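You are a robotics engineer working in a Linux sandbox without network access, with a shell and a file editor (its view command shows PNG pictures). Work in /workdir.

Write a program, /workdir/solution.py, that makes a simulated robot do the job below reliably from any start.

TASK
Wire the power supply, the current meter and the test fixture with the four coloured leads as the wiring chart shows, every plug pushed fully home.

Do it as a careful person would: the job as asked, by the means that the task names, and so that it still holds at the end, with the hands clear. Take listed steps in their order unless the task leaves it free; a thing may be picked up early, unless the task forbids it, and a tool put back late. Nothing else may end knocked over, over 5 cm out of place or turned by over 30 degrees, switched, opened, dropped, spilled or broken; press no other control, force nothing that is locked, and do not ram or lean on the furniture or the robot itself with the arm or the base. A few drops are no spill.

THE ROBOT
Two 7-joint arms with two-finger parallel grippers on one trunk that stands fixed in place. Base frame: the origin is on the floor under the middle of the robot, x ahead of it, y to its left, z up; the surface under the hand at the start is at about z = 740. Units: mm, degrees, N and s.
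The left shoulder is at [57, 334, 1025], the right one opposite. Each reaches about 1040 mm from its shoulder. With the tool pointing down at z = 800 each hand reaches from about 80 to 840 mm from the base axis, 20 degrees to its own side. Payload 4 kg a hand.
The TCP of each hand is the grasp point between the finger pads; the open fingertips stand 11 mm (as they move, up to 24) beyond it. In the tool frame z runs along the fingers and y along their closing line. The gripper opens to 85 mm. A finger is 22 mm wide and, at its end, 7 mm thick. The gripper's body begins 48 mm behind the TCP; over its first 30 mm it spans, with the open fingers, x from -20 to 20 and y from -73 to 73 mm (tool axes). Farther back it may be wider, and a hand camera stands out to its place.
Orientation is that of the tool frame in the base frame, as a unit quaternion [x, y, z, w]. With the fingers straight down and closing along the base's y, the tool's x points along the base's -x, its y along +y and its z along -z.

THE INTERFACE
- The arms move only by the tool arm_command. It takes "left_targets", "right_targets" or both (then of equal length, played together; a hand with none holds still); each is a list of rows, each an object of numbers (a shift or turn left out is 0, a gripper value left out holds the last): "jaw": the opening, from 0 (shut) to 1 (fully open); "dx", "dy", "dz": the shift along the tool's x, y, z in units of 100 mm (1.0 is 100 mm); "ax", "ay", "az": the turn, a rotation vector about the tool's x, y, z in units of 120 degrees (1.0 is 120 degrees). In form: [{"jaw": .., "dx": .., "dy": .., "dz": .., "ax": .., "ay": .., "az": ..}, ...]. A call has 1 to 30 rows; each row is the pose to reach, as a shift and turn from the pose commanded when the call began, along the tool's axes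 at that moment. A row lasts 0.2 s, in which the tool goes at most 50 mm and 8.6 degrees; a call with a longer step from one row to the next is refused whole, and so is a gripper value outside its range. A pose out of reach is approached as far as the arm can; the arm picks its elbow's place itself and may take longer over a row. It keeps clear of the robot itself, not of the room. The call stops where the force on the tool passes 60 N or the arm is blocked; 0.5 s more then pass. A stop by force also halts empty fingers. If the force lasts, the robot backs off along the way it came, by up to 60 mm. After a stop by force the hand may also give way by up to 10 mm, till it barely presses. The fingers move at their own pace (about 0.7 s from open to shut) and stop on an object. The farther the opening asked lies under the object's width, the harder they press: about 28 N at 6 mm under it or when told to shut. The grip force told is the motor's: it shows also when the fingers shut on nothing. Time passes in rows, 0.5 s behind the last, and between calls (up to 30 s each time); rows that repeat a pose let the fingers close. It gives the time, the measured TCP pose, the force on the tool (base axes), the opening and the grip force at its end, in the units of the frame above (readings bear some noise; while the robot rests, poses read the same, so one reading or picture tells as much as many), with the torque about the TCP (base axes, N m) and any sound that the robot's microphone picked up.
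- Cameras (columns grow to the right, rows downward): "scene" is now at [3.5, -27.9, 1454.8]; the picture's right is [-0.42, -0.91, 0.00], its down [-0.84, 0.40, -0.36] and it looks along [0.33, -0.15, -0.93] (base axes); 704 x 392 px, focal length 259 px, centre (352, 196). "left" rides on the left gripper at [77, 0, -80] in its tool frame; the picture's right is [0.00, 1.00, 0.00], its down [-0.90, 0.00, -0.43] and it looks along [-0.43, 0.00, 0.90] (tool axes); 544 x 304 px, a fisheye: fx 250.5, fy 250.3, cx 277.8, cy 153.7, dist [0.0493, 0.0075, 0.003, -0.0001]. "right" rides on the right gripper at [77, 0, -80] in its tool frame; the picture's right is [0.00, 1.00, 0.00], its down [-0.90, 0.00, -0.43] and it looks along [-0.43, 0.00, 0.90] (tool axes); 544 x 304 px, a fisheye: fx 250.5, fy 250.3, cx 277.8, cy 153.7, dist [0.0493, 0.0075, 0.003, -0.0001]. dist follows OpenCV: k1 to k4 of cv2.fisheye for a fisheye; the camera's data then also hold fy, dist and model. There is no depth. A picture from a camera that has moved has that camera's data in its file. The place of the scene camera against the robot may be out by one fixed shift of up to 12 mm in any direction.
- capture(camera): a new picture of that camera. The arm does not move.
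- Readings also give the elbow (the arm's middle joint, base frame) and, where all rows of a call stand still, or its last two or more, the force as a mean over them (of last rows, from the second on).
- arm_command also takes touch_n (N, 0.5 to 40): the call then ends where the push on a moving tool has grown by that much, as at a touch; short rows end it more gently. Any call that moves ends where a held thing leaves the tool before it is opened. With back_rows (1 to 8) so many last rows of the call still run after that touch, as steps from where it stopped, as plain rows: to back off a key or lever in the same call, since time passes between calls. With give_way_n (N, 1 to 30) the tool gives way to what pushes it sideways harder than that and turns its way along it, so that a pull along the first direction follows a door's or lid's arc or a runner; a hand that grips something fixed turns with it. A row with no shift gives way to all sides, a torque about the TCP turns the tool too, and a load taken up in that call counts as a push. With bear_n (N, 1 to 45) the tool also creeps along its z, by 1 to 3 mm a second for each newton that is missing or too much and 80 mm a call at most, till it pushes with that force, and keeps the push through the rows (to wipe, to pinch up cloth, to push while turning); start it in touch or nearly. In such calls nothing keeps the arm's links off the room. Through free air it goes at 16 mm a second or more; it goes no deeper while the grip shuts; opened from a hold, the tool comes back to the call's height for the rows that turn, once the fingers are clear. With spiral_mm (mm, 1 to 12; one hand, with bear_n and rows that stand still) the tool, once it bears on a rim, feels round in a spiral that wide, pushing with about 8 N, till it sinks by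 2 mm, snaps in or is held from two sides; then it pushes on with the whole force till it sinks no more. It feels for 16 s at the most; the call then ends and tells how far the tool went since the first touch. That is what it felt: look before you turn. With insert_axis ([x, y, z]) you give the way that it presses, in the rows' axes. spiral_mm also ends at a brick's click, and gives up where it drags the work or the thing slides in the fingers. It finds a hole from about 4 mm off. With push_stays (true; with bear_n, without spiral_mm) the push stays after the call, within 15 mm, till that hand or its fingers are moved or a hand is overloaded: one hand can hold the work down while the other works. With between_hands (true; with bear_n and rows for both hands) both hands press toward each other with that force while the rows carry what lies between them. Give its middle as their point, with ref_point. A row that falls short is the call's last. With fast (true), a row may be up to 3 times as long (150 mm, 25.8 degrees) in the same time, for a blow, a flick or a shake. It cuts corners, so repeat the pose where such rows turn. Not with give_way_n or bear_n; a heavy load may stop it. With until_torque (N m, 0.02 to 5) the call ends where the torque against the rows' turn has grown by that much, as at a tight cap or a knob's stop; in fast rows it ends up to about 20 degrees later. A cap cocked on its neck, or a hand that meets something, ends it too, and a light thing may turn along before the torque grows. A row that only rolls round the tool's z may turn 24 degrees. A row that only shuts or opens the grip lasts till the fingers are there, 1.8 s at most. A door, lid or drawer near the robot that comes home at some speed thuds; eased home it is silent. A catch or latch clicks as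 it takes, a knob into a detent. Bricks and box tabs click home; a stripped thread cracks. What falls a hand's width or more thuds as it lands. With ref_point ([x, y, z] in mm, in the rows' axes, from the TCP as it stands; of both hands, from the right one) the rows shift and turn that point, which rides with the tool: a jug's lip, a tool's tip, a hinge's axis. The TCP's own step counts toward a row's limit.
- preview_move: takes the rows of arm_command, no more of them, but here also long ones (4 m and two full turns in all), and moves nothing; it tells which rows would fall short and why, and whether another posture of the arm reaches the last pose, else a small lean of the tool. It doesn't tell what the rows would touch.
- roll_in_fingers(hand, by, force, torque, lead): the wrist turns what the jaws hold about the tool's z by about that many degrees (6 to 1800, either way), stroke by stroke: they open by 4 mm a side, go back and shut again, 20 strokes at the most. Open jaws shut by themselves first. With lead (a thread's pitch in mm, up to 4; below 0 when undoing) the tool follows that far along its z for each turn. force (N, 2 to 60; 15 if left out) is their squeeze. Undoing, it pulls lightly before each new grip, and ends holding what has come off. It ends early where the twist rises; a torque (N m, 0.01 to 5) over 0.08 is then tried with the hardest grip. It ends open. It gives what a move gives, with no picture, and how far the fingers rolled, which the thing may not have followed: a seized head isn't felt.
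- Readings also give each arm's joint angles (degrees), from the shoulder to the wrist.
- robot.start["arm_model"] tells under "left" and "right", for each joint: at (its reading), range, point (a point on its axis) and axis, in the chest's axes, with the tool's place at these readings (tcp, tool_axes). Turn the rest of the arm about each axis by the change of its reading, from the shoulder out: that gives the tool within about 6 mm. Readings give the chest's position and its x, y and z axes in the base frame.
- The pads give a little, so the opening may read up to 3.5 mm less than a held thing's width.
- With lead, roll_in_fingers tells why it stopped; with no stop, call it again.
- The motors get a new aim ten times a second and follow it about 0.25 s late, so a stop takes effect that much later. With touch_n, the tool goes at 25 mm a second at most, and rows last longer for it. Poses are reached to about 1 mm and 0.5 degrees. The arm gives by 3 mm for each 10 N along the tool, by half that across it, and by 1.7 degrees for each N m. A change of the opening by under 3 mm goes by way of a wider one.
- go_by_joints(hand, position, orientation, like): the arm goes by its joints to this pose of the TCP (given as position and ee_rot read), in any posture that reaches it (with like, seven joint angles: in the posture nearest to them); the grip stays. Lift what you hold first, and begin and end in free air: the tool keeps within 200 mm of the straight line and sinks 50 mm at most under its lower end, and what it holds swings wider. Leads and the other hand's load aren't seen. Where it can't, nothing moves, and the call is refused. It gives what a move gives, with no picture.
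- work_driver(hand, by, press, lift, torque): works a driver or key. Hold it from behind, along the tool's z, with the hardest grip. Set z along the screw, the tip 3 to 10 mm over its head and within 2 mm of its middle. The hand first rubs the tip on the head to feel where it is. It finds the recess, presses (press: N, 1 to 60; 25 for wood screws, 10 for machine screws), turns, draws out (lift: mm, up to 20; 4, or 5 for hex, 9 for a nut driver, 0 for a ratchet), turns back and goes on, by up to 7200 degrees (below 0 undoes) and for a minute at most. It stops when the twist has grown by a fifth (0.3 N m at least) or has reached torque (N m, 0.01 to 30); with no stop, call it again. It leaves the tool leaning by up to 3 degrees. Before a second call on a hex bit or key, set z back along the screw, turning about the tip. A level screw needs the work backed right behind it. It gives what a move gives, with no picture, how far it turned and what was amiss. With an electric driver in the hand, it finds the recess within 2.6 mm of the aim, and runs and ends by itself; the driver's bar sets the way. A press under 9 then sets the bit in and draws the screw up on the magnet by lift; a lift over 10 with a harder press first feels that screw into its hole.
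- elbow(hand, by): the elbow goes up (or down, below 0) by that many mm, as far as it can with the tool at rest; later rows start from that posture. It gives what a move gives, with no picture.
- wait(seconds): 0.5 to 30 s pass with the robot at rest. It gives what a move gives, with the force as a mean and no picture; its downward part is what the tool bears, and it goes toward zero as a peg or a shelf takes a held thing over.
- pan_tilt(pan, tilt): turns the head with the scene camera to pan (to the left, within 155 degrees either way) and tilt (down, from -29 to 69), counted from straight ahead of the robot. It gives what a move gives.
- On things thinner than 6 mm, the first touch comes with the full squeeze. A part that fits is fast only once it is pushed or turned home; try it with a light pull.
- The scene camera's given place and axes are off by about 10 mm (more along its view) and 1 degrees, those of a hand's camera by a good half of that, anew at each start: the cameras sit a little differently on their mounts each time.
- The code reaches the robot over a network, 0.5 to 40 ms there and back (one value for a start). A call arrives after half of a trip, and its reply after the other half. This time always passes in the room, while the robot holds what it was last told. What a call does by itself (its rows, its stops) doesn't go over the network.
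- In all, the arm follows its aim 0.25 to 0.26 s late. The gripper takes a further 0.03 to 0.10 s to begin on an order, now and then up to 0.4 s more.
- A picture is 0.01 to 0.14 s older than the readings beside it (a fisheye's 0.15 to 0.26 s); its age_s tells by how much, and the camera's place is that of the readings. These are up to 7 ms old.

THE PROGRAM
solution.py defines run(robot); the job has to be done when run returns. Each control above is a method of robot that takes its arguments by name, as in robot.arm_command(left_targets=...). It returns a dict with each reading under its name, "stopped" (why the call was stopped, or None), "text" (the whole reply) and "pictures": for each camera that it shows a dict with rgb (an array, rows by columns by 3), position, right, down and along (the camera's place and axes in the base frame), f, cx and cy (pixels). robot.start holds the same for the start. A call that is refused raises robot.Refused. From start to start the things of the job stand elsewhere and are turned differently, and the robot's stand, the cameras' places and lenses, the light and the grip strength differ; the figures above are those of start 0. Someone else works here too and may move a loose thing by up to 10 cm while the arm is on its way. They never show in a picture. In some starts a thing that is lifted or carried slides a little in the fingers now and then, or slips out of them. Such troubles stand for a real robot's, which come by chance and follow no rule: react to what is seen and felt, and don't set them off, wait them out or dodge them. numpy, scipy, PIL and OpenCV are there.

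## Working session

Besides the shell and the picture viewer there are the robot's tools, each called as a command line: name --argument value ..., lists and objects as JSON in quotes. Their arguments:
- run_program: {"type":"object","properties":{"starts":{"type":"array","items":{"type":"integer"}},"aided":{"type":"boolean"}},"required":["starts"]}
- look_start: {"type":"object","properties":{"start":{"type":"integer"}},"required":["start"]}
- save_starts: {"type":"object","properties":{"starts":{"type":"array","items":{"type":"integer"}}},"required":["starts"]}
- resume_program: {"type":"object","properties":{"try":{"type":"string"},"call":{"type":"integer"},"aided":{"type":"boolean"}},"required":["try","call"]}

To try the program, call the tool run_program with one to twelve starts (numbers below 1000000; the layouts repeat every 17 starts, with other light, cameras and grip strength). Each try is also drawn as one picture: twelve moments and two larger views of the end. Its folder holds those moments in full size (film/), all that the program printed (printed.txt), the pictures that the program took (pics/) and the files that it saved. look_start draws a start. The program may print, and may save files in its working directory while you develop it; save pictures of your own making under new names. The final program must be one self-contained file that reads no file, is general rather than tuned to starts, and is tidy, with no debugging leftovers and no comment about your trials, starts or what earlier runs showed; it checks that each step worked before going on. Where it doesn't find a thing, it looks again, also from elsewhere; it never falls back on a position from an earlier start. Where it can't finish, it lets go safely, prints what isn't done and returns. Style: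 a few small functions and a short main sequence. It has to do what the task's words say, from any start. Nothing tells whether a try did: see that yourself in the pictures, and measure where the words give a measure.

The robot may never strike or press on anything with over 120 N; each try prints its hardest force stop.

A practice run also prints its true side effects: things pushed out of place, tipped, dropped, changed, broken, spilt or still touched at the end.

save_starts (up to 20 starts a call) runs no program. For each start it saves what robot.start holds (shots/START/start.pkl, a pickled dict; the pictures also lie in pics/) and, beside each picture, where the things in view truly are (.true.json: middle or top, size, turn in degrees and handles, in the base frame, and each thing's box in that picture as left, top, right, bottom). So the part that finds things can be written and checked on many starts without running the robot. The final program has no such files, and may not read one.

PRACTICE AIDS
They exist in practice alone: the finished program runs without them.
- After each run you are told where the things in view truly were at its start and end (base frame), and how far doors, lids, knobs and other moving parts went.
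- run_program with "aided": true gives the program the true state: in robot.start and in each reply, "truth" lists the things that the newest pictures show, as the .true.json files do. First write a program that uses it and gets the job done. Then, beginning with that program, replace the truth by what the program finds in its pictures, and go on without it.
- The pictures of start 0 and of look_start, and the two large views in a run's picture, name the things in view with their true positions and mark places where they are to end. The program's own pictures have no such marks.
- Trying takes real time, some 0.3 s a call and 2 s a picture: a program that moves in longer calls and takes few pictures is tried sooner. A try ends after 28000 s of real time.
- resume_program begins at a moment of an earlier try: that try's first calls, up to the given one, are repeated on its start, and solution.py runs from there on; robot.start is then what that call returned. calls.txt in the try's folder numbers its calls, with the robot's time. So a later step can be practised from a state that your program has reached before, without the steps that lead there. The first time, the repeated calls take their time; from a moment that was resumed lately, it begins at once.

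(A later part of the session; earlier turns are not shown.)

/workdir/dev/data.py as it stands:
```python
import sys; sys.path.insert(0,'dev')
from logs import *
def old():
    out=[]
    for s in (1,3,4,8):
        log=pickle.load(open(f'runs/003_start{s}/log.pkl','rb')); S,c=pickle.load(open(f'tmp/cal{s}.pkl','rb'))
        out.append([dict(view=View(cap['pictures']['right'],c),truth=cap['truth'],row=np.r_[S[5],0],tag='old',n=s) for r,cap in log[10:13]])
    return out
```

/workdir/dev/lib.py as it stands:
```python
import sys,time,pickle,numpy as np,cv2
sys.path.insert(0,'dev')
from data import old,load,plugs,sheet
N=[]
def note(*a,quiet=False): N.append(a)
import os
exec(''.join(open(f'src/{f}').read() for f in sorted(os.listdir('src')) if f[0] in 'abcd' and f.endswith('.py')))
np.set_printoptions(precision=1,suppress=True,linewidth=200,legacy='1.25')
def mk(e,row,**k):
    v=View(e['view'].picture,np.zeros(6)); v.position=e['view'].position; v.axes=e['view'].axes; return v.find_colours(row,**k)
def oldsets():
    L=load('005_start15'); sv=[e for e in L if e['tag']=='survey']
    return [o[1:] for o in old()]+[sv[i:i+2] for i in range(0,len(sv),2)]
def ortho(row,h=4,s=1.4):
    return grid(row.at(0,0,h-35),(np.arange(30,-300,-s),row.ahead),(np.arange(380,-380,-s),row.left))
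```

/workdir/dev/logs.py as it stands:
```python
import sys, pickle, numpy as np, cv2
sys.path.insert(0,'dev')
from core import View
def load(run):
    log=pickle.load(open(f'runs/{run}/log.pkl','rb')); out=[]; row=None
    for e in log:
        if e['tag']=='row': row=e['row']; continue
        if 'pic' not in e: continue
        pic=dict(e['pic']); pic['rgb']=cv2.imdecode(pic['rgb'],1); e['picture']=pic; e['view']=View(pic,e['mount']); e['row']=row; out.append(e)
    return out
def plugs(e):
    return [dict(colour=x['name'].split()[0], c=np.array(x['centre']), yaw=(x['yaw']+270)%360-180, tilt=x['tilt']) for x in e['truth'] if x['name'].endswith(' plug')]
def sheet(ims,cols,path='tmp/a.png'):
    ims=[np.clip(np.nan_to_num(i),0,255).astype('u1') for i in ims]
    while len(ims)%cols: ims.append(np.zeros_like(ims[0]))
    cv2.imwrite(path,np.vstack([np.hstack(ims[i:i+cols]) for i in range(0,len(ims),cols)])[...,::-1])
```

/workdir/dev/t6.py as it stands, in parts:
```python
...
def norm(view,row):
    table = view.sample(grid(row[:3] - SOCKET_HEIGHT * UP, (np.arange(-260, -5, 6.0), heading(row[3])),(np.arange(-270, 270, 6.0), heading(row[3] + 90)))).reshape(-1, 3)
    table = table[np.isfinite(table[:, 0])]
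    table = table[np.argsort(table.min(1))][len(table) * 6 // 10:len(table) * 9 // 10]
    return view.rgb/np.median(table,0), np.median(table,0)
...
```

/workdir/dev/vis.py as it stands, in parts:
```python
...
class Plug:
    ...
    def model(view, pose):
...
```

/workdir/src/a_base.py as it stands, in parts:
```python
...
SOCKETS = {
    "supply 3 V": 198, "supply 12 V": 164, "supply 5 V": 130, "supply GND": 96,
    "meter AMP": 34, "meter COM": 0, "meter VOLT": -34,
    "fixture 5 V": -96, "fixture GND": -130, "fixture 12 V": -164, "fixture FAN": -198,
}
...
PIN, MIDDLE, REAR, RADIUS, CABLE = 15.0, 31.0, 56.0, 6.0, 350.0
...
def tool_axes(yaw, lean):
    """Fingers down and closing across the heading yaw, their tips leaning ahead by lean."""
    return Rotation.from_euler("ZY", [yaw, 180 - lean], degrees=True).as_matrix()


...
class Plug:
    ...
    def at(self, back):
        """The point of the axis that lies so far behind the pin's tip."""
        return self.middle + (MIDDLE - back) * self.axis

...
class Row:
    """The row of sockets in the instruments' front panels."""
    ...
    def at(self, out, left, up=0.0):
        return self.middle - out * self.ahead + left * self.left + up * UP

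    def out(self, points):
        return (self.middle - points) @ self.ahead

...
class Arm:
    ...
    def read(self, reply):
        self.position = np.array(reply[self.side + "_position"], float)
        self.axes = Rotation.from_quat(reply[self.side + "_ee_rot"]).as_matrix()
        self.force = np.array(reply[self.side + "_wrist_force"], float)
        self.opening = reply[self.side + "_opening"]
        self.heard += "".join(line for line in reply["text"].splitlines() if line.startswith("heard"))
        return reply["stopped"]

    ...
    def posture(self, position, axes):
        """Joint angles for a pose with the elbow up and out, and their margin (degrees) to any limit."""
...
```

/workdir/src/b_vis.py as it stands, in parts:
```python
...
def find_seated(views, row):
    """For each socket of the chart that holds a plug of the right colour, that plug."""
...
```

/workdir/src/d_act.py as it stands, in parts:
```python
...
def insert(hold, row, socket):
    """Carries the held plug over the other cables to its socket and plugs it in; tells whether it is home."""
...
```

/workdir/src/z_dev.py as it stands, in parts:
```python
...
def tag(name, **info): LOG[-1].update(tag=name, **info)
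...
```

run_program --starts '[1,8]' --aided true

```text
start 1: the program ran to its end; ended at 657 s after 438 calls; force stops 0; side effects: none; picture: runs/006_start1/film.png
truly, at the start (base frame, mm): blue lead middle [419.0, 115.0, 744.0]; blue plug middle [522.0, 191.0, 746.0], turned -74.0 degrees; blue plug middle [550.0, 114.0, 746.0], turned -75.0 degrees; red lead middle [400.0, 116.0, 743.0]; red plug middle [526.0, 154.0, 746.0], turned -86.0 degrees; red plug middle [520.0, 73.0, 746.0], turned -94.0 degrees; black lead middle [308.0, 99.0, 740.0]; black plug middle [443.0, 114.0, 746.0], turned -96.0 degrees; black plug middle [415.0, 45.0, 746.0], turned -96.0 degrees; yellow lead middle [416.0, -58.0, 742.0]; yellow plug middle [542.0, -85.0, 746.0], turned -120.0 degrees; yellow plug middle [504.0, -153.0, 746.0], turned -120.0 degrees; thumb nut middle [444.0, 360.0, 764.0], turned -90.0 degrees; thumb nut middle [398.0, 360.0, 764.0], turned -90.0 degrees; flash module middle [504.0, 390.0, 767.0], turned -90.0 degrees; processor middle [406.0, 414.0, 761.0], turned -90.0 degrees
truly, at the end (base frame, mm): blue lead middle [466.0, 206.0, 749.0]; blue plug middle [569.0, 209.0, 746.0], turned -116.0 degrees; blue plug middle [595.0, 193.0, 776.0], turned -90.0 degrees; red lead middle [476.0, 165.0, 760.0]; red plug middle [590.0, 228.0, 775.0], turned 83.0 degrees; red plug middle [597.0, 97.0, 776.0], turned -90.0 degrees; black lead middle [492.0, 52.0, 767.0]; black plug middle [597.0, -67.0, 776.0], turned -90.0 degrees; black plug middle [597.0, 159.0, 776.0], turned 91.0 degrees; yellow lead middle [499.0, -19.0, 765.0]; yellow plug middle [597.0, -101.0, 776.0], turned -90.0 degrees; yellow plug middle [597.0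, 63.0, 776.0], turned -90.0 degrees; processor middle [406.0, 414.0, 761.0], turned -90.0 degrees; thumb nut middle [398.0, 360.0, 764.0], turned -90.0 degrees; thumb nut middle [444.0, 360.0, 764.0], turned -90.0 degrees; flash module middle [504.0, 390.0, 767.0], turned -90.0 degrees
truly, parts that move: brown mailer front wall turns from 90 (shut) to 0 (open) degrees: 0 at the start, 0 to 0 on the way, 0 at the end; brown mailer left front ear turns from 90 (shut) to 0 (open) degrees: -0 at the start, -0 to -0 on the way, -0 at the end; brown mailer left outer wall turns from 90 (shut) to 0 (open) degrees: -0 at the start, -0 to -0 on the way, -0 at the end; brown mailer left inner wall turns from 90 (shut) to 0 (open) degrees: 0 at the start, 0 to 0 on the way, 0 at the end; brown mailer left wall top turns from 90 (shut) to 0 (open) degrees: 0 at the start, 0 to 0 on the way, 0 at the end
Not done: fixture 5 V

start 8: the program ran to its end; ended at 379 s after 262 calls; force stops 0; side effects: none; picture: runs/006_start8/film.png
truly, at the start (base frame, mm): blue lead middle [343.0, 136.0, 744.0]; blue plug middle [466.0, 172.0, 746.0], turned -89.0 degrees; blue plug middle [466.0, 94.0, 746.0], turned -92.0 degrees; red lead middle [340.0, 63.0, 742.0]; red plug middle [465.0, 30.0, 746.0], turned -122.0 degrees; red plug middle [423.0, -36.0, 746.0], turned -122.0 degrees; black lead middle [383.0, -87.0, 743.0]; black plug middle [508.0, -56.0, 746.0], turned -94.0 degrees; black plug middle [503.0, -134.0, 746.0], turned -94.0 degrees; yellow lead middle [390.0, -119.0, 742.0]; yellow plug middle [524.0, -89.0, 746.0], turned -89.0 degrees; yellow plug middle [501.0, -166.0, 746.0], turned -95.0 degrees; thumb nut middle [394.0, 260.0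, 764.0], turned -90.0 degrees; thumb nut middle [348.0, 260.0, 764.0], turned -90.0 degrees; flash module middle [454.0, 290.0, 767.0], turned -90.0 degrees; remote middle [550.0, -337.0, 748.0], turned -4.0 degrees
truly, at the end (base frame, mm): blue lead middle [443.0, -13.0, 765.0]; blue plug middle [547.0, -133.0, 776.0], turned -90.0 degrees; blue plug middle [547.0, 93.0, 776.0], turned -90.0 degrees; red lead middle [441.0, 26.0, 760.0]; red plug middle [547.0, 127.0, 776.0], turned -90.0 degrees; red plug middle [547.0, -3.0, 776.0], turned -90.0 degrees; black lead middle [439.0, -52.0, 759.0]; black plug middle [547.0, 59.0, 776.0], turned -90.0 degrees; black plug middle [547.0, -167.0, 776.0], turned -90.0 degrees; yellow lead middle [451.0, -116.0, 763.0]; yellow plug middle [547.0, -201.0, 776.0], turned -90.0 degrees; yellow plug middle [547.0, -37.0, 776.0], turned -90.0 degrees; brown mailer left wall top middle [414.0, -464.0, 741.0], turned to 0.0 degrees (shut 90.0, open 0.0); brown mailer left outer wall middle [414.0, -497.0, 741.0], turned to -0.0 degrees (shut 90.0, open 0.0); mainboard middle [485.0, 465.0, 762.0], turned -90.0 degrees; brown mailer left inner wall middle [414.0, -432.0, 741.0], turned to 0.0 degrees (shut 90.0, open 0.0)
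truly, parts that move: brown mailer left inner wall turns from 90 (shut) to 0 (open) degrees: 0 at the start, 0 to 0 on the way, 0 at the end; brown mailer left wall top turns from 90 (shut) to 0 (open) degrees: 0 at the start, 0 to 0 on the way, 0 at the end; brown mailer left outer wall turns from 90 (shut) to 0 (open) degrees: -0 at the start, -0 to -0 on the way, -0 at the end; brown mailer left back ear turns from 90 (shut) to 0 (open) degrees: 0 at the start, 0 to 0 on the way, 0 at the end
All four leads are plugged in as the chart shows.
```

```bash
cd /workdir; cut -c1-330 runs/006_start1/out.txt | grep -v '^  seat' | head -150
```

```text
row [605.02, 61.99, 774.94, 0.18, 1.41, -1.14, 8.31, 0.79, 0.07, -0.4, -2.33, -2.42, 2.08, 0.21, 0.79, -0.14] 90 0.11
    # 30 arm_command ['left hand out of reach, approached as far as the arm can: row 6 (row 6: joint 6 at its end (1 is at the shoulder); short by 40.0 m']
SURVEY 0 [] call 31 t=51
  loose [('red', 0.98, [-89, 89, 4], 3, 1, {}), ('red', 0.98, [-93, 10, 4], -3, 0, {}), ('yellow', 0.97, [-109, -214, 3], -30, 0, {}), ('yellow', 0.97, [-70, -145, 4], -30, 1, {}), ('blue', 0.98, [-92, 125, 5], 16, 2, {}), ('blue', 0.98, [-64, 48, 5], 15, 2, {}), ('black', 0.93, [-172, 51, 3], -5, 1, {}), ('black', 0.93, [-199, 
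  plan 4.0 3 fixture 12 V
TAKE yellow [ -70. -145.  -29.] fixture 12 V
  margins [47. 44.]
  hover 0.99 [-0.4  1.   0. ] 0
  down [-1.2 -1.2 -0.5] [0.4 0.2 1. ] False
  shut 12.2 [ 0.1 -0.4  0.7]
  held 0.9 -0.8 3 12.2 ('true', array([-0.5,  0.4, -0.1]), 0, 90)
  held 0.89 -1.1 5 12.2 ('true', array([0.3, 0.5, 0.2]), 0, 90)
  entered -1.0 [-1.3  0.5 -0.3] True
    # 49 arm_command ['the left tool went since the first touch: [16.2, 2.4, 2.2]', 'heard: snap', 'stopped in row 2 (left hand): it sank and bears again, or is held from two sides; the commanded pose is now the measured one']
  pushed 18 14.8 heard: snap 12.2
    # 53 arm_command ['left hand out of reach, approached as far as the arm can: row 4 (row 4: joint 4, 6 at its end (1 is at the shoulder); short by 33.']
SURVEY 1 [] call 56 t=88
  loose [('red', 0.98, [-89, 89, 6], 3, 1, {}), ('red', 0.98, [-94, 10, 6], -3, -1, {}), ('yellow', 0.97, [-98, -228, 4], -13, 0, {}), ('blue', 0.98, [-92, 124, 6], 16, 1, {}), ('blue', 0.98, [-64, 48, 6], 16, 2, {}), ('black', 0.93, [-172, 51, 4], -6, -1, {}), ('black', 0.92, [-199, -17, 3], -4, 1, {'blue': 0.11, 'black': 0.36}
  plan 4.2 5 fixture GND
TAKE black [-172.   51.  -29.] fixture GND
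  margins [37. 45.]
  hover 0.94 [0.1 0.2 0. ] 0
  down [-1.7 -0.1 -0.4] [-0.4 -0.6 -0.2] False
  shut 11.9 [0.5 1.6 2. ]
  held 0.94 0.3 3 11.9 ('true', array([0.9, 0.2, 0.2]), 0, 89)
  held 0.94 0.1 14 11.9 ('true', array([ 1.2, -0.2,  0.6]), 0, 89)
  entered -0.8 [-1.   0.8 -0.8] True
    # 74 arm_command ['the left tool went since the first touch: [14.5, 0.8, 1.3]', 'heard: snap', 'stopped in row 2 (left hand): it sank and bears again, or is held from two sides; the commanded pose is now the measured one']
  pushed 18 13.2 heard: snap 11.9
    # 78 arm_command ['left hand out of reach, approached as far as the arm can: row 4 (row 4: joint 4, 6 at its end (1 is at the shoulder); short by 29.']
SURVEY 2 [] call 81 t=123
  loose [('red', 0.98, [-94, 10, 6], -4, 0, {}), ('red', 0.98, [-89, 89, 5], 3, 1, {}), ('yellow', 0.97, [-84, -241, 5], -23, 0, {}), ('blue', 0.98, [-64, 48, 6], 16, 1, {}), ('blue', 0.98, [-92, 124, 6], 16, 1, {}), ('black', 0.95, [-163, -37, 5], 55, 1, {})]
  plan 5.5 1 supply 12 V
TAKE red [-89.  89. -29.] supply 12 V
  margins [47. -9.]
  hover 0.98 [0.4 0.1 0. ] 0
  down [-0.  -0.9 -0.4] [-0.3 -1.2 -0.5] False
  shut 12.5 [ 0.2 -0.3  0.4]
  held 0.88 -0.0 5 12.5 ('true', array([ 0.7, -0.3, -0.3]), 0, 90)
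  held 0.88 -0.5 6 12.1 ('true', array([ 0.4,  0.6, -0. ]), 0, 90)
  entered 3.3 [-1.4  2.1  0.1] False
    # 102 arm_command ['the left tool went since the first touch: [6.8, 0.4, 0.9]', 'heard: snap', 'stopped in row 2 (left hand): it sank and bears again, or is held from two sides; the commanded pose is now the measured one']
  pushed 18 15.1 heard: snap 12.1
    # 108 arm_command ['left hand out of reach, approached as far as the arm can: row 5 (row 5: joint 6 at its end (1 is at the shoulder); short by 15.0 m']
SURVEY 3 [] call 109 t=159
  loose [('red', 0.98, [-91, 12, 6], -17, 1, {}), ('yellow', 0.97, [-84, -241, 5], -23, 0, {}), ('blue', 0.98, [-63, 143, 6], -12, 1, {'red': 0.72}), ('blue', 0.98, [-63, 46, 6], 2, 1, {}), ('black', 0.94, [-163, -38, 4], 55, 3, {})]
  plan 7.1 3 supply 5 V
TAKE blue [-63.  46. -29.] supply 5 V
  margins [50. 12.]
  hover 0.98 [1.  0.4 0. ] 0
  down [ 1.  -0.7 -0.2] [-0.2  0.6 -0.4] False
  shut 12.1 [-0.3 -0.2  0.1]
  held 0.78 -1.6 5 12.1 ('true', array([-0.8, -0.4,  0.4]), 0, 90)
  held 0.81 -1.2 3 12.1 ('true', array([-0.4, -0.3,  0.2]), 0, 91)
  entered 1.9 [-4.   2.   1.8] False
    # 129 arm_command ['the left tool went since the first touch: [15.0, 1.1, 1.5]', 'heard: snap', 'stopped in row 2 (left hand): it sank and bears again, or is held from two sides; the commanded pose is now the measured one']
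  pushed 18 16.5 heard: snap 12.1
    # 135 arm_command ['left hand out of reach, approached as far as the arm can: row 4 (row 4: joint 6 at its end (1 is at the shoulder); short by 6.0 mm']
SURVEY 4 [] call 136 t=195
  loose [('red', 0.98, [-83, 9, 6], -35, 1, {}), ('yellow', 0.97, [-83, -241, 5], -23, 0, {'black': 0.42}), ('blue', 0.89, [-57, 147, 6], -27, -2, {'red': 1.53, 'blue': 0.22}), ('black', 0.95, [-162, -37, 4], 55, 3, {})]
  plan 12.3 0 meter AMP
TAKE red [-83.   9. -29.] meter AMP
  margins [44. 39.]
  hover 0.98 [-0.5  0.1  0. ] 0
  down [ 1.3 -0.  -0.5] [-0.2  0.4  0.1] False
  shut 12.3 [-0.2 -1.6  0.8]
  held 0.87 -0.5 4 12.3 ('true', array([-0. ,  0.4,  0.4]), 0, 90)
  held 0.86 -0.6 5 12.3 ('true', array([ 0.4, -0.5, -0. ]), 0, 90)
  entered 4.8 [-3.8  2.9  0.3] False
    # 154 arm_command ['the left tool went since the first touch: [7.0, 0.7, 0.2]', 'heard: snap', 'stopped in row 2 (left hand): it sank and bears again, or is held from two sides; the commanded pose is now the measured one']
  pushed 18 15.7 heard: snap 12.3
    # 160 arm_command ['left hand out of reach, approached as far as the arm can: row 5 (row 5: joint 6 at its end (1 is at the shoulder); short by 44.0 m']
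SURVEY 5 [] call 161 t=232
  loose [('yellow', 0.97, [-84, -241, 4], -23, 0, {}), ('blue', 0.87, [-57, 148, 5], -28, -2, {'red': 1.75, 'blue': 0.19}), ('black', 0.96, [-163, -37, 5], 55, 2, {})]
  plan 18.9 2 supply GND
TAKE black [-163.  -37.  -29.] supply GND
  margins [51. 24.]
  hover 0.97 [ 0.2 -0.5  0. ] 0
  down [ 0.9  1.7 -0.5] [0.6 0.3 0.4] False
  shut 12.4 [ 0.  -0.1 -0.6]
  held 0.95 1.3 1 12.5 ('true', array([2.3, 0.1, 0.1]), 179, 91)
  held 0.92 2.2 9 12.1 ('true', array([2.5, 0.5, 0.6]), 179, 91)
  entered 4.5 [-2.7  2.2 -1.8] False
    # 179 arm_command ['the left tool went since the first touch: [6.4, 0.5, 0.6]', 'heard: snap', 'stopped in row 2 (left hand): it sank and bears again, or is held from two sides; the commanded pose is now the measured one']
  pushed 18 13.3 heard: snap 12.1
    # 185 arm_command ['left hand out of reach, approached as far as the arm can: row 5 (row 5: joint 6 at its end (1 is at the shoulder); short by 6.0 mm']
SURVEY 6 [] call 186 t=269
  loose [('yellow', 0.97, [-82, -243, 5], -26, 0, {'black': 0.2}), ('blue', 0.86, [-57, 148, 5], -27, -2, {'red': 1.66, 'blue': 0.21})]
  plan 23.4 0 meter COM
TAKE yellow [ -82. -243.  -29.] meter COM
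  margins [50. 40.]
  hover 0.99 [-0.2 -0.8  0. ] 0
  down [ 1.5 -0.7 -0.3] [ 1.  -0.4 -0.5] False
  shut 12.3 [-0.4 -0.1  0.3]
  held 0.89 -0.7 3 12.3 ('true', array([0.3, 0.2, 0.2]), 0, 90)
  held 0.86 -0.3 5 12.3 ('true', array([ 0.4, -0.2,  0. ]), 0, 91)
  entered 4.0 [-1.8  1.6 -1.1] False
    # 206 arm_command ['the left tool went since the first touch: [6.1, 0.0, 0.3]', 'heard: snap', 'stopped in row 2 (left hand): it sank and bears again, or is held from two sides; the commanded pose is now the measured one']
  pushed 18 15.2 heard: snap 12.3
    # 212 arm_command ['left hand out of reach, approached as far as the arm can: row 5 (row 5: joint 6 at its end (1 is at the shoulder); short by 36.0 m']
SURVEY 7 [] call 213 t=306
  loose [('blue', 0.87, [-57, 147, 5], -28, -2, {'red': 1.57, 'blue': 0.21})]
  plan 20.2 0 fixture 5 V
TAKE blue [-57. 147. -29.] fixture 5 V
  margins [41.  5.]
  hover 0.82 [ 1.3 -0.3  0. ] -2
  down [ 1.   0.1 19.8] [-2.   1.2  7.4] True
  FAILED
    # 227 arm_command ['left hand out of reach, approached as far as the arm can: row 4 (row 4: joint 6 at its end (1 is at the shoulder); short by 6.0 mm']
SURVEY 7 [] call 228 t=325
  loose [('blue', 0.82, [-55, 147, 6], -28, -2, {'red': 1.92, 'blue': 0.17})]
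  plan 24.3 0 fixture 5 V
TAKE blue [-55. 147. -29.] fixture 5 V
  margins [41.  4.]
  hover 0.82 [ 1.1 -0.   0. ] -2
  down [ 0.1  0.1 19.8] [-2.2  0.4  7.1] True
  FAILED
    # 242 arm_command ['left hand out of reach, approached as far as the arm can: row 5 (row 5: joint 6 at its end (1 is at the shoulder); short by 46.0 m']
SURVEY 7 [] call 243 t=345
  loose [('blue', 0.79, [-54, 147, 5], -30, -2, {'red': 2.04, 'blue': 0.16})]
  plan 30.0 0 fixture 5 V
TAKE blue [-54. 147. -29.] fixture 5 V
  margins [40.  3.]
  hover 0.82 [ 1.3 -0.2  0. ] -2
  down [ 0.2 -0.3 19.1] [-4.1  1.3  7.4] True
  FAILED
    # 256 arm_command ['left hand out of reach, approached as far as the arm can: row 5 (row 5: joint 6 at its end (1 is at the shoulder); short by 9.0 mm']
SURVEY 7 [] call 257 t=366
  loose [('blue', 0.79, [-53, 147, 6], -28, -2, {'red': 1.93, 'blue': 0.16})]
  plan 36.0 0 fixture 5 V
TAKE blue [-53. 147. -29.] fixture 5 V
  margins [41.  3.]
  hover 0.82 [ 1.  -0.2  0. ] -3
  down [ 0.7 -0.6 19.1] [-1.4  0.2  8.5] True
  FAILED
    # 271 arm_command ['left hand out of reach, approached as far as the arm can: row 6 (row 6: joint 6 at its end (1 is at the shoulder); short by 42.0 m']
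SURVEY 7 [] call 272 t=388
  loose [('blue', 0.78, [-49, 149, 6], -27, -3, {'red': 1.96})]
  plan 39.7 0 fixture 5 V
TAKE blue [-49. 149. -29.] fixture 5 V
  margins [42.  1.]
  hover 0.81 [ 0.9 -0.2  0. ] -4
  down [ 1.  -0.2 19.7] [-2.   1.4  9.5] True
  FAILED
    # 286 arm_command ['left hand out of reach, approached as far as the arm can: row 5 (row 5: joint 6 at its end (1 is at the shoulder); short by 49.0 m']
SURVEY 7 [] call 287 t=410
  loose [('blue', 0.78, [-47, 149, 6], -25, -3, {'red': 2.04})]
  plan 45.7 0 fixture 5 V
TAKE blue [-47. 149. -29.] fixture 5 V
  margins [42.  2.]
```

```bash
cd /workdir; cat > dev/brief.py <<'E'
import sys,re
# one line per attempt
for run in sys.argv[1:]:
    print('==',run); line=''
    for l in open(f'runs/{run}/out.txt'):
        l=l.rstrip(); s=l.strip()
        if s.startswith('SURVEY'): 
            if line: print(line)
            m=s.split(); line=f"c{m[-2]} {m[-1]} n{m[1]}"+('' if '[]' in s else ' '+s[s.index('['):s.index(']')+1])
        elif s.startswith('loose'): line+=' cl'+''.join('%s%.1f,'%(p[0][:3],sum(p[5].values())) for p in eval(s[6:]) if sum(p[5].values())>.15)
        elif s.startswith('TAKE'): line+=' '+re.sub(r'\s+',' ',s[5:].replace('.',''))
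        elif s.startswith('hover'): line+=' h'+s.split()[1]
        elif s.startswith('down'): line+=' BLOCK'+s[5:] if 'True' in s else ''
        elif s.startswith('shut'): line+=' w'+s.split()[1]
        elif s.startswith('held'):
            m=s.split(); t=re.search(r"array\((.*?)\), (-?\d+), (\d+)",s); line+=f" H{m[1]}/{m[2]}/{m[3]}"
            if t:
                v=eval(t[1])
                if max(map(abs,v))>2 or abs(int(t[3])-90)>3: line+=f'T{v}{t[3]}'.replace(' ','')
        elif s.startswith('entered'): line+=' e'+s.split()[1]
        elif s.startswith('pushed'): m=s.split(); line+=f" p{m[2]}"+('S' if 'snap' in s else '!')
        elif s.startswith('#'):
            t=re.search(r'first touch: \[(.*?)\]',s)
            if t: v=eval(t[1]); line+=f' o{v[1]},{v[2]}'
            elif 'out of reach' in s: line+=' REACH'+s.split()[1]
            else: line+=' '+s[:140]
        elif s.startswith(('plan','margins','seat','row')): pass
        else: line+=' '+s[:120]
    print(line)
E
python3 dev/brief.py 006_start8; grep seat runs/006_start1/out.txt | tail -7 | tr '\n' ' '; cat > dev/show.py <<'E'
# usage: show.py run cols scale sel...   sel: call numbers or tag[:from-to]; scale>1 crops the middle
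import sys; sys.path.insert(0,'dev')
from logs import *
L=load(sys.argv[1]); cols=int(sys.argv[2]); sc=float(sys.argv[3]); ims=[]
for sel in sys.argv[4:]:
    if sel[0].isdigit(): E=[min(L,key=lambda e:abs(e['n']-int(sel)))]
    else:
        t,_,r=sel.partition(':'); a,b=map(int,r.split('-')) if r else (0,9999); E=[e for e in L if e['tag'] in t.split(',') and a<=e['n']<=b]
    for e in E:
        im=cv2.rotate(e['view'].picture['rgb'],cv2.ROTATE_180)
        if sc>1: im=im[30:210,176:356]
        im=cv2.resize(im,None,fx=sc,fy=sc,interpolation=cv2.INTER_CUBIC if sc>1 else cv2.INTER_AREA)
        cv2.putText(im,f"{e['n']} {e['tag']}",(4,14),0,.5,(0,255,0),1); ims.append(im)
sheet(ims,cols); print(len(ims))
E
python3 dev/show.py 006_start1 2 1 31 81 109 136 213 hover:213-225 blocked:213-225 438
```

```text
== 006_start8
 REACH30
c31 t=54 n0 clbla0.5, blue [-98 131 -29] supply 5 V h0.98 w11.8 H0.9/0.0/5 H0.91/-0.0/7 e3.8 o0.0,0.5 p14.9S REACH53
c54 t=89 n1 cl yellow [ -63 -128 -29] fixture 12 V h0.99 w11.8 # 63 arm_command ['stopped in row 2 (left hand): the held thing left the tool; the commanded pose is now the measured one'] FAILED REACH67
c70 t=110 n1 clbla0.3, yellow [-41 -52 -29] fixture 12 V h0.98 w12.0 H0.93/0.6/7 H0.95/0.2/9 e3.4 o-0.4,1.2 p14.0S REACH91
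c94 t=142 n2 clyel0.2, red [-99 72 -29] supply 12 V h0.98 w11.8 H0.89/0.1/5 H0.9/-0.2/7 e4.1 o0.3,0.7 p15.0S REACH120
c121 t=177 n3 clred0.2,yel0.4, black [-56 -19 -29] supply GND h0.98 w12.6 H0.95/-0.5/1 H0.94/1.2/10 e3.7 o0.0,0.4 p14.9S REACH143
c144 t=210 n4 clyel0.8, red [-133 1 -29] meter AMP h0.99 w12.4 H0.91/-1.2/4 H0.91/-1.4/5 e4.6 o0.6,-0.3 p16.2S REACH165
c166 t=247 n5 clyel0.9, yellow [ -53 -142 -29] meter COM h0.87 w12.7 H0.92/2.7/3T[3.6,0.8,0.4]90 H0.91/2.0/6T[3.6,-0.3,0.5]90 e3.4 o0.1,0.2 p12.2S REACH193
c194 t=284 n6 cl black [ -58 -108 -29] fixture GND h0.95 w12.5 # 203 arm_command ['stopped in row 3 (left hand): the held thing left the tool; the commanded pose is now the measured one'] FAILED REACH207
c210 t=305 n6 cl black [ -57 -110 -29] fixture GND h0.96 w12.4 H0.95/0.0/1 H0.95/-0.7/17 e3.9 o0.1,0.1 p14.7S REACH233
c236 t=341 n7 cl blue [-53 232 -29] fixture 5 V h0.98 w12.2 H0.9/-0.1/4 H0.95/-0.2/5 e-0.6 o0.7,0.8 p14.3S REACH258
c261 t=374 n8 END call 262 t=379
  seat supply 12 V 0.97 [-5.1  0.   0. ]   seat meter AMP 0.96 [ 0.3 -0.1  0. ]   seat meter COM 0.95 [ 0.1 -0.2  0. ]   seat fixture 12 V 0.95 [-0.1 -0.3  0. ]   seat supply 5 V 0.88 [-1.9 -0.2  0. ]   seat supply GND 0.95 [-0.9 -0.   0. ]   seat fixture GND 0.91 [-2.6 -0.1 -0. ] 8
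```

View /workdir/tmp/a.png

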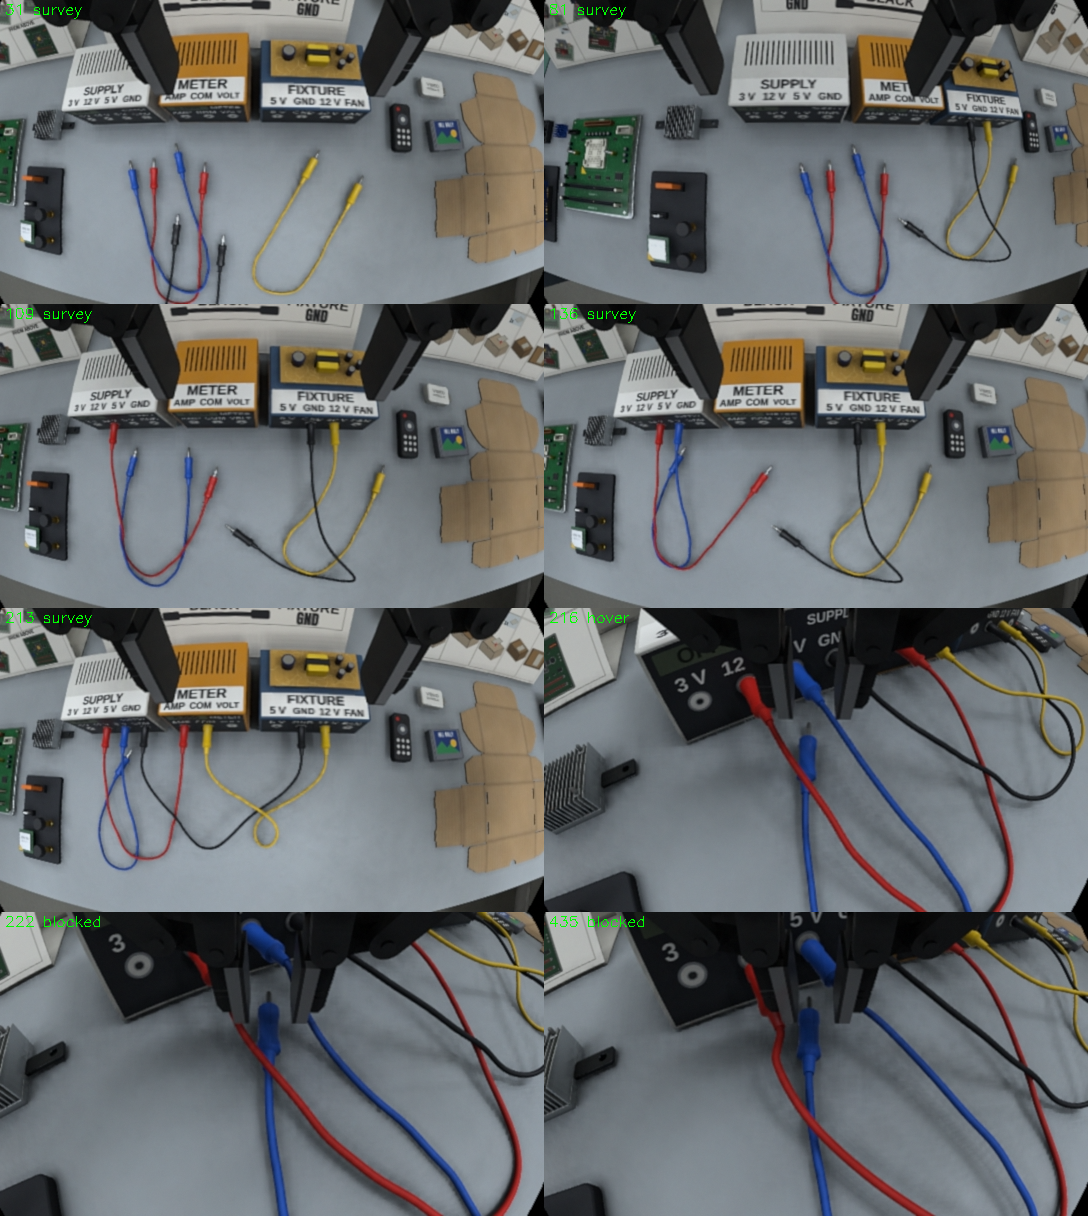

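```bash
cd /workdir; cat > dev/t10.py <<'E'
exec(open('dev/lib.py').read())
class R: start=pickle.load(open('shots/0/start.pkl','rb'))
arms=[Arm(R,'left'),Arm(R,'right')]
print(arms[0].model['range'])
for lean,out,up in ((-15,50,245),(-8,95,240),(-5,110,245),(0,125,245)):
    print(lean,[int(arms[0].posture(np.array([x-out,y,775.+up]),tool_axes(0,lean))[1]) for x in (505,605) for y in (-220,-100,0,100,220)])
for x,y in ((320,0),(320,200),(450,0),(450,150),(450,300),(560,0),(560,300)):
    print(x,y,[int(max(a.posture(np.array([x,y,767.]),tool_axes(w,10))[1] for a in arms)) for w in range(-180,180,30)])
E
python3 dev/t10.py; python3 dev/show.py 006_start8 3 0.75 31 hover:54-60 70 94 144 166 hover:166-180 shut:166-180 held:166-183 | tail -1
```

```text
[[-175.0, 175.0], [-126.0, 126.0], [-175.0, 175.0], [2.0, 145.0], [-175.0, 175.0], [-117.0, 117.0], [-175.0, 175.0]]
-15 [-91, 9, 18, 21, 22, -167, -74, -2, 9, 13]
-8 [-24, 22, 28, 31, 32, -101, 3, 19, 24, 26]
-5 [-1, 25, 31, 34, 35, -80, 14, 23, 27, 30]
0 [11, 29, 34, 37, 39, -47, 22, 29, 33, 35]
320 0 [40, 44, 45, 43, 39, 33, 28, 33, 39, 43, 45, 44]
320 200 [45, 39, 36, 38, 42, 48, 51, 44, 39, 15, 19, 20]
450 0 [51, 50, 48, 49, 53, 48, 41, 48, 53, 49, 48, 50]
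450 150 [46, 27, 26, 30, 38, 46, 50, 44, 36, 41, 45, 47]
450 300 [39, -99, -84, -49, -7, 20, 19, 21, 25, 30, 35, 38]
560 0 [36, 33, 35, 41, 47, 52, 45, 52, 47, 40, 35, 33]
560 300 [50, -125, -96, -63, -25, 15, 33, 39, 46, 51, 51, 49]
9
```

View /workdir/tmp/a.png

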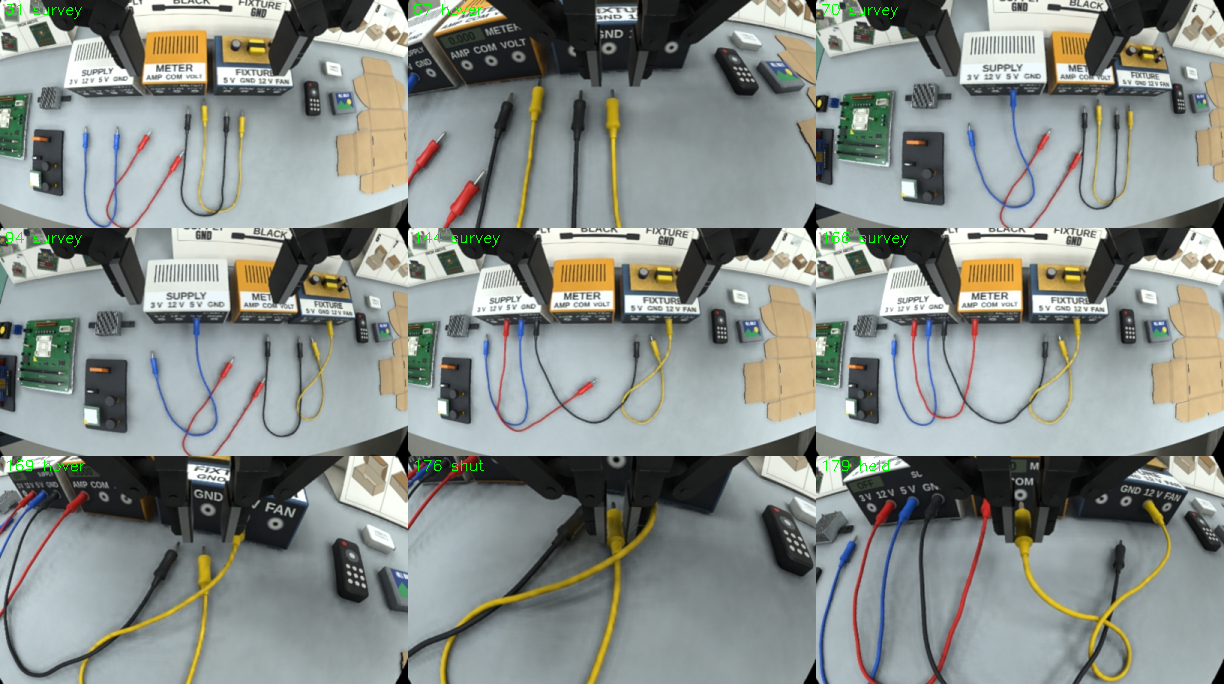

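```bash
cd /workdir; cat > dev/seat.py <<'E'
exec(open('dev/lib.py').read())
for run in sys.argv[1:]:
    L=load(run); sv=[e for e in L if e['tag']=='survey']; print(run)
    for i in range(2,min(len(sv),34),2):
        es=sv[i:i+2]; row=Row(es[0]['row'][:3],es[0]['row'][3]); views=[mk(e,row) for e in es]; T=plugs(es[1])+plugs(es[0]) if es[0]['truth'] else []; out=[]
        S=find_seated(views,row)
        for s in SOCKETS:
            if s in S:
                p=S[s]; q=min([q for q in T if q['colour']==p.colour],key=lambda q:np.linalg.norm(q['c']-p.middle),default=None)
                out.append('%s%d %.2f %.1f/%.0f'%(p.colour[:3],SOCKETS[s],p.score,row.out(p.at(PIN)),row.out(q['c'])-8 if q else 99))
        print(es[1]['n'],es[0]['side'][0],' | '.join(out))
E
python3 dev/seat.py 006_start1 | cut -c1-170 | tail -13
```

```text
136 l red164 0.95 -1.5/-0 | blu130 0.94 -1.5/-0 | bla-130 0.93 1.6/0 | yel-164 0.96 -1.1/1
161 l red164 0.96 -0.5/-0 | blu130 0.95 -0.7/-0 | red34 0.96 -0.0/-0 | bla-130 0.93 2.7/0 | yel-164 0.96 0.5/1
186 l red164 0.95 -0.4/-0 | blu130 0.94 -0.5/-0 | bla96 0.97 0.7/-0 | red34 0.96 -0.2/-0 | bla-130 0.92 2.7/0 | yel-164 0.96 0.4/1
213 l red164 0.95 -0.5/-0 | blu130 0.95 -0.6/-0 | bla96 0.94 0.9/-0 | red34 0.96 -0.1/-0 | yel0 0.94 0.3/0 | bla-130 0.90 2.8/0 | yel-164 0.95 0.3/1
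228 l red164 0.95 0.2/-0 | blu130 0.93 -0.9/-0 | bla96 0.95 0.8/-0 | red34 0.95 -0.5/-0 | yel0 0.94 0.0/0 | bla-130 0.92 2.5/0 | yel-164 0.95 -0.0/1
243 l red164 0.95 0.5/-0 | blu130 0.92 -0.8/-0 | bla96 0.96 0.9/-0 | red34 0.95 -0.1/-0 | yel0 0.94 0.2/0 | bla-130 0.93 2.4/0 | yel-164 0.95 0.4/1
257 l red164 0.96 0.6/-0 | blu130 0.93 -1.2/-0 | bla96 0.95 1.1/-0 | red34 0.96 -0.1/-0 | yel0 0.95 0.3/0 | bla-130 0.92 2.6/0 | yel-164 0.95 0.4/1
272 l red164 0.96 0.8/1 | blu130 0.92 -1.3/-0 | bla96 0.94 0.8/-0 | red34 0.95 -0.5/-0 | yel0 0.94 -0.0/0 | bla-130 0.91 2.8/0 | yel-164 0.95 0.2/1
287 l red164 0.96 0.9/1 | blu130 0.89 -0.9/-0 | bla96 0.94 1.2/-0 | red34 0.96 -0.3/-0 | yel0 0.94 0.2/0 | bla-130 0.92 3.0/0 | yel-164 0.96 0.4/1
300 l red164 0.96 1.3/1 | blu130 0.89 -0.1/-0 | bla96 0.94 1.2/-0 | red34 0.96 -0.3/-0 | yel0 0.94 0.1/0 | bla-130 0.91 2.5/0 | yel-164 0.96 0.3/1
315 l red164 0.96 1.4/1 | blu130 0.87 0.5/1 | bla96 0.96 0.8/-0 | red34 0.96 -0.3/-0 | yel0 0.95 0.1/0 | bla-130 0.94 2.6/0 | yel-164 0.96 0.1/1
328 l red164 0.96 0.6/1 | blu130 0.88 0.2/1 | bla96 0.95 0.0/-0 | red34 0.95 -1.3/-0 | yel0 0.94 -0.9/0 | bla-130 0.89 1.5/0 | yel-164 0.94 -1.0/1
341 l red164 0.97 1.9/2 | blu130 0.88 1.0/1 | bla96 0.96 0.7/-0 | red34 0.96 -0.3/-0 | yel0 0.94 0.1/0 | bla-130 0.92 3.0/0 | yel-164 0.96 0.3/1
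```

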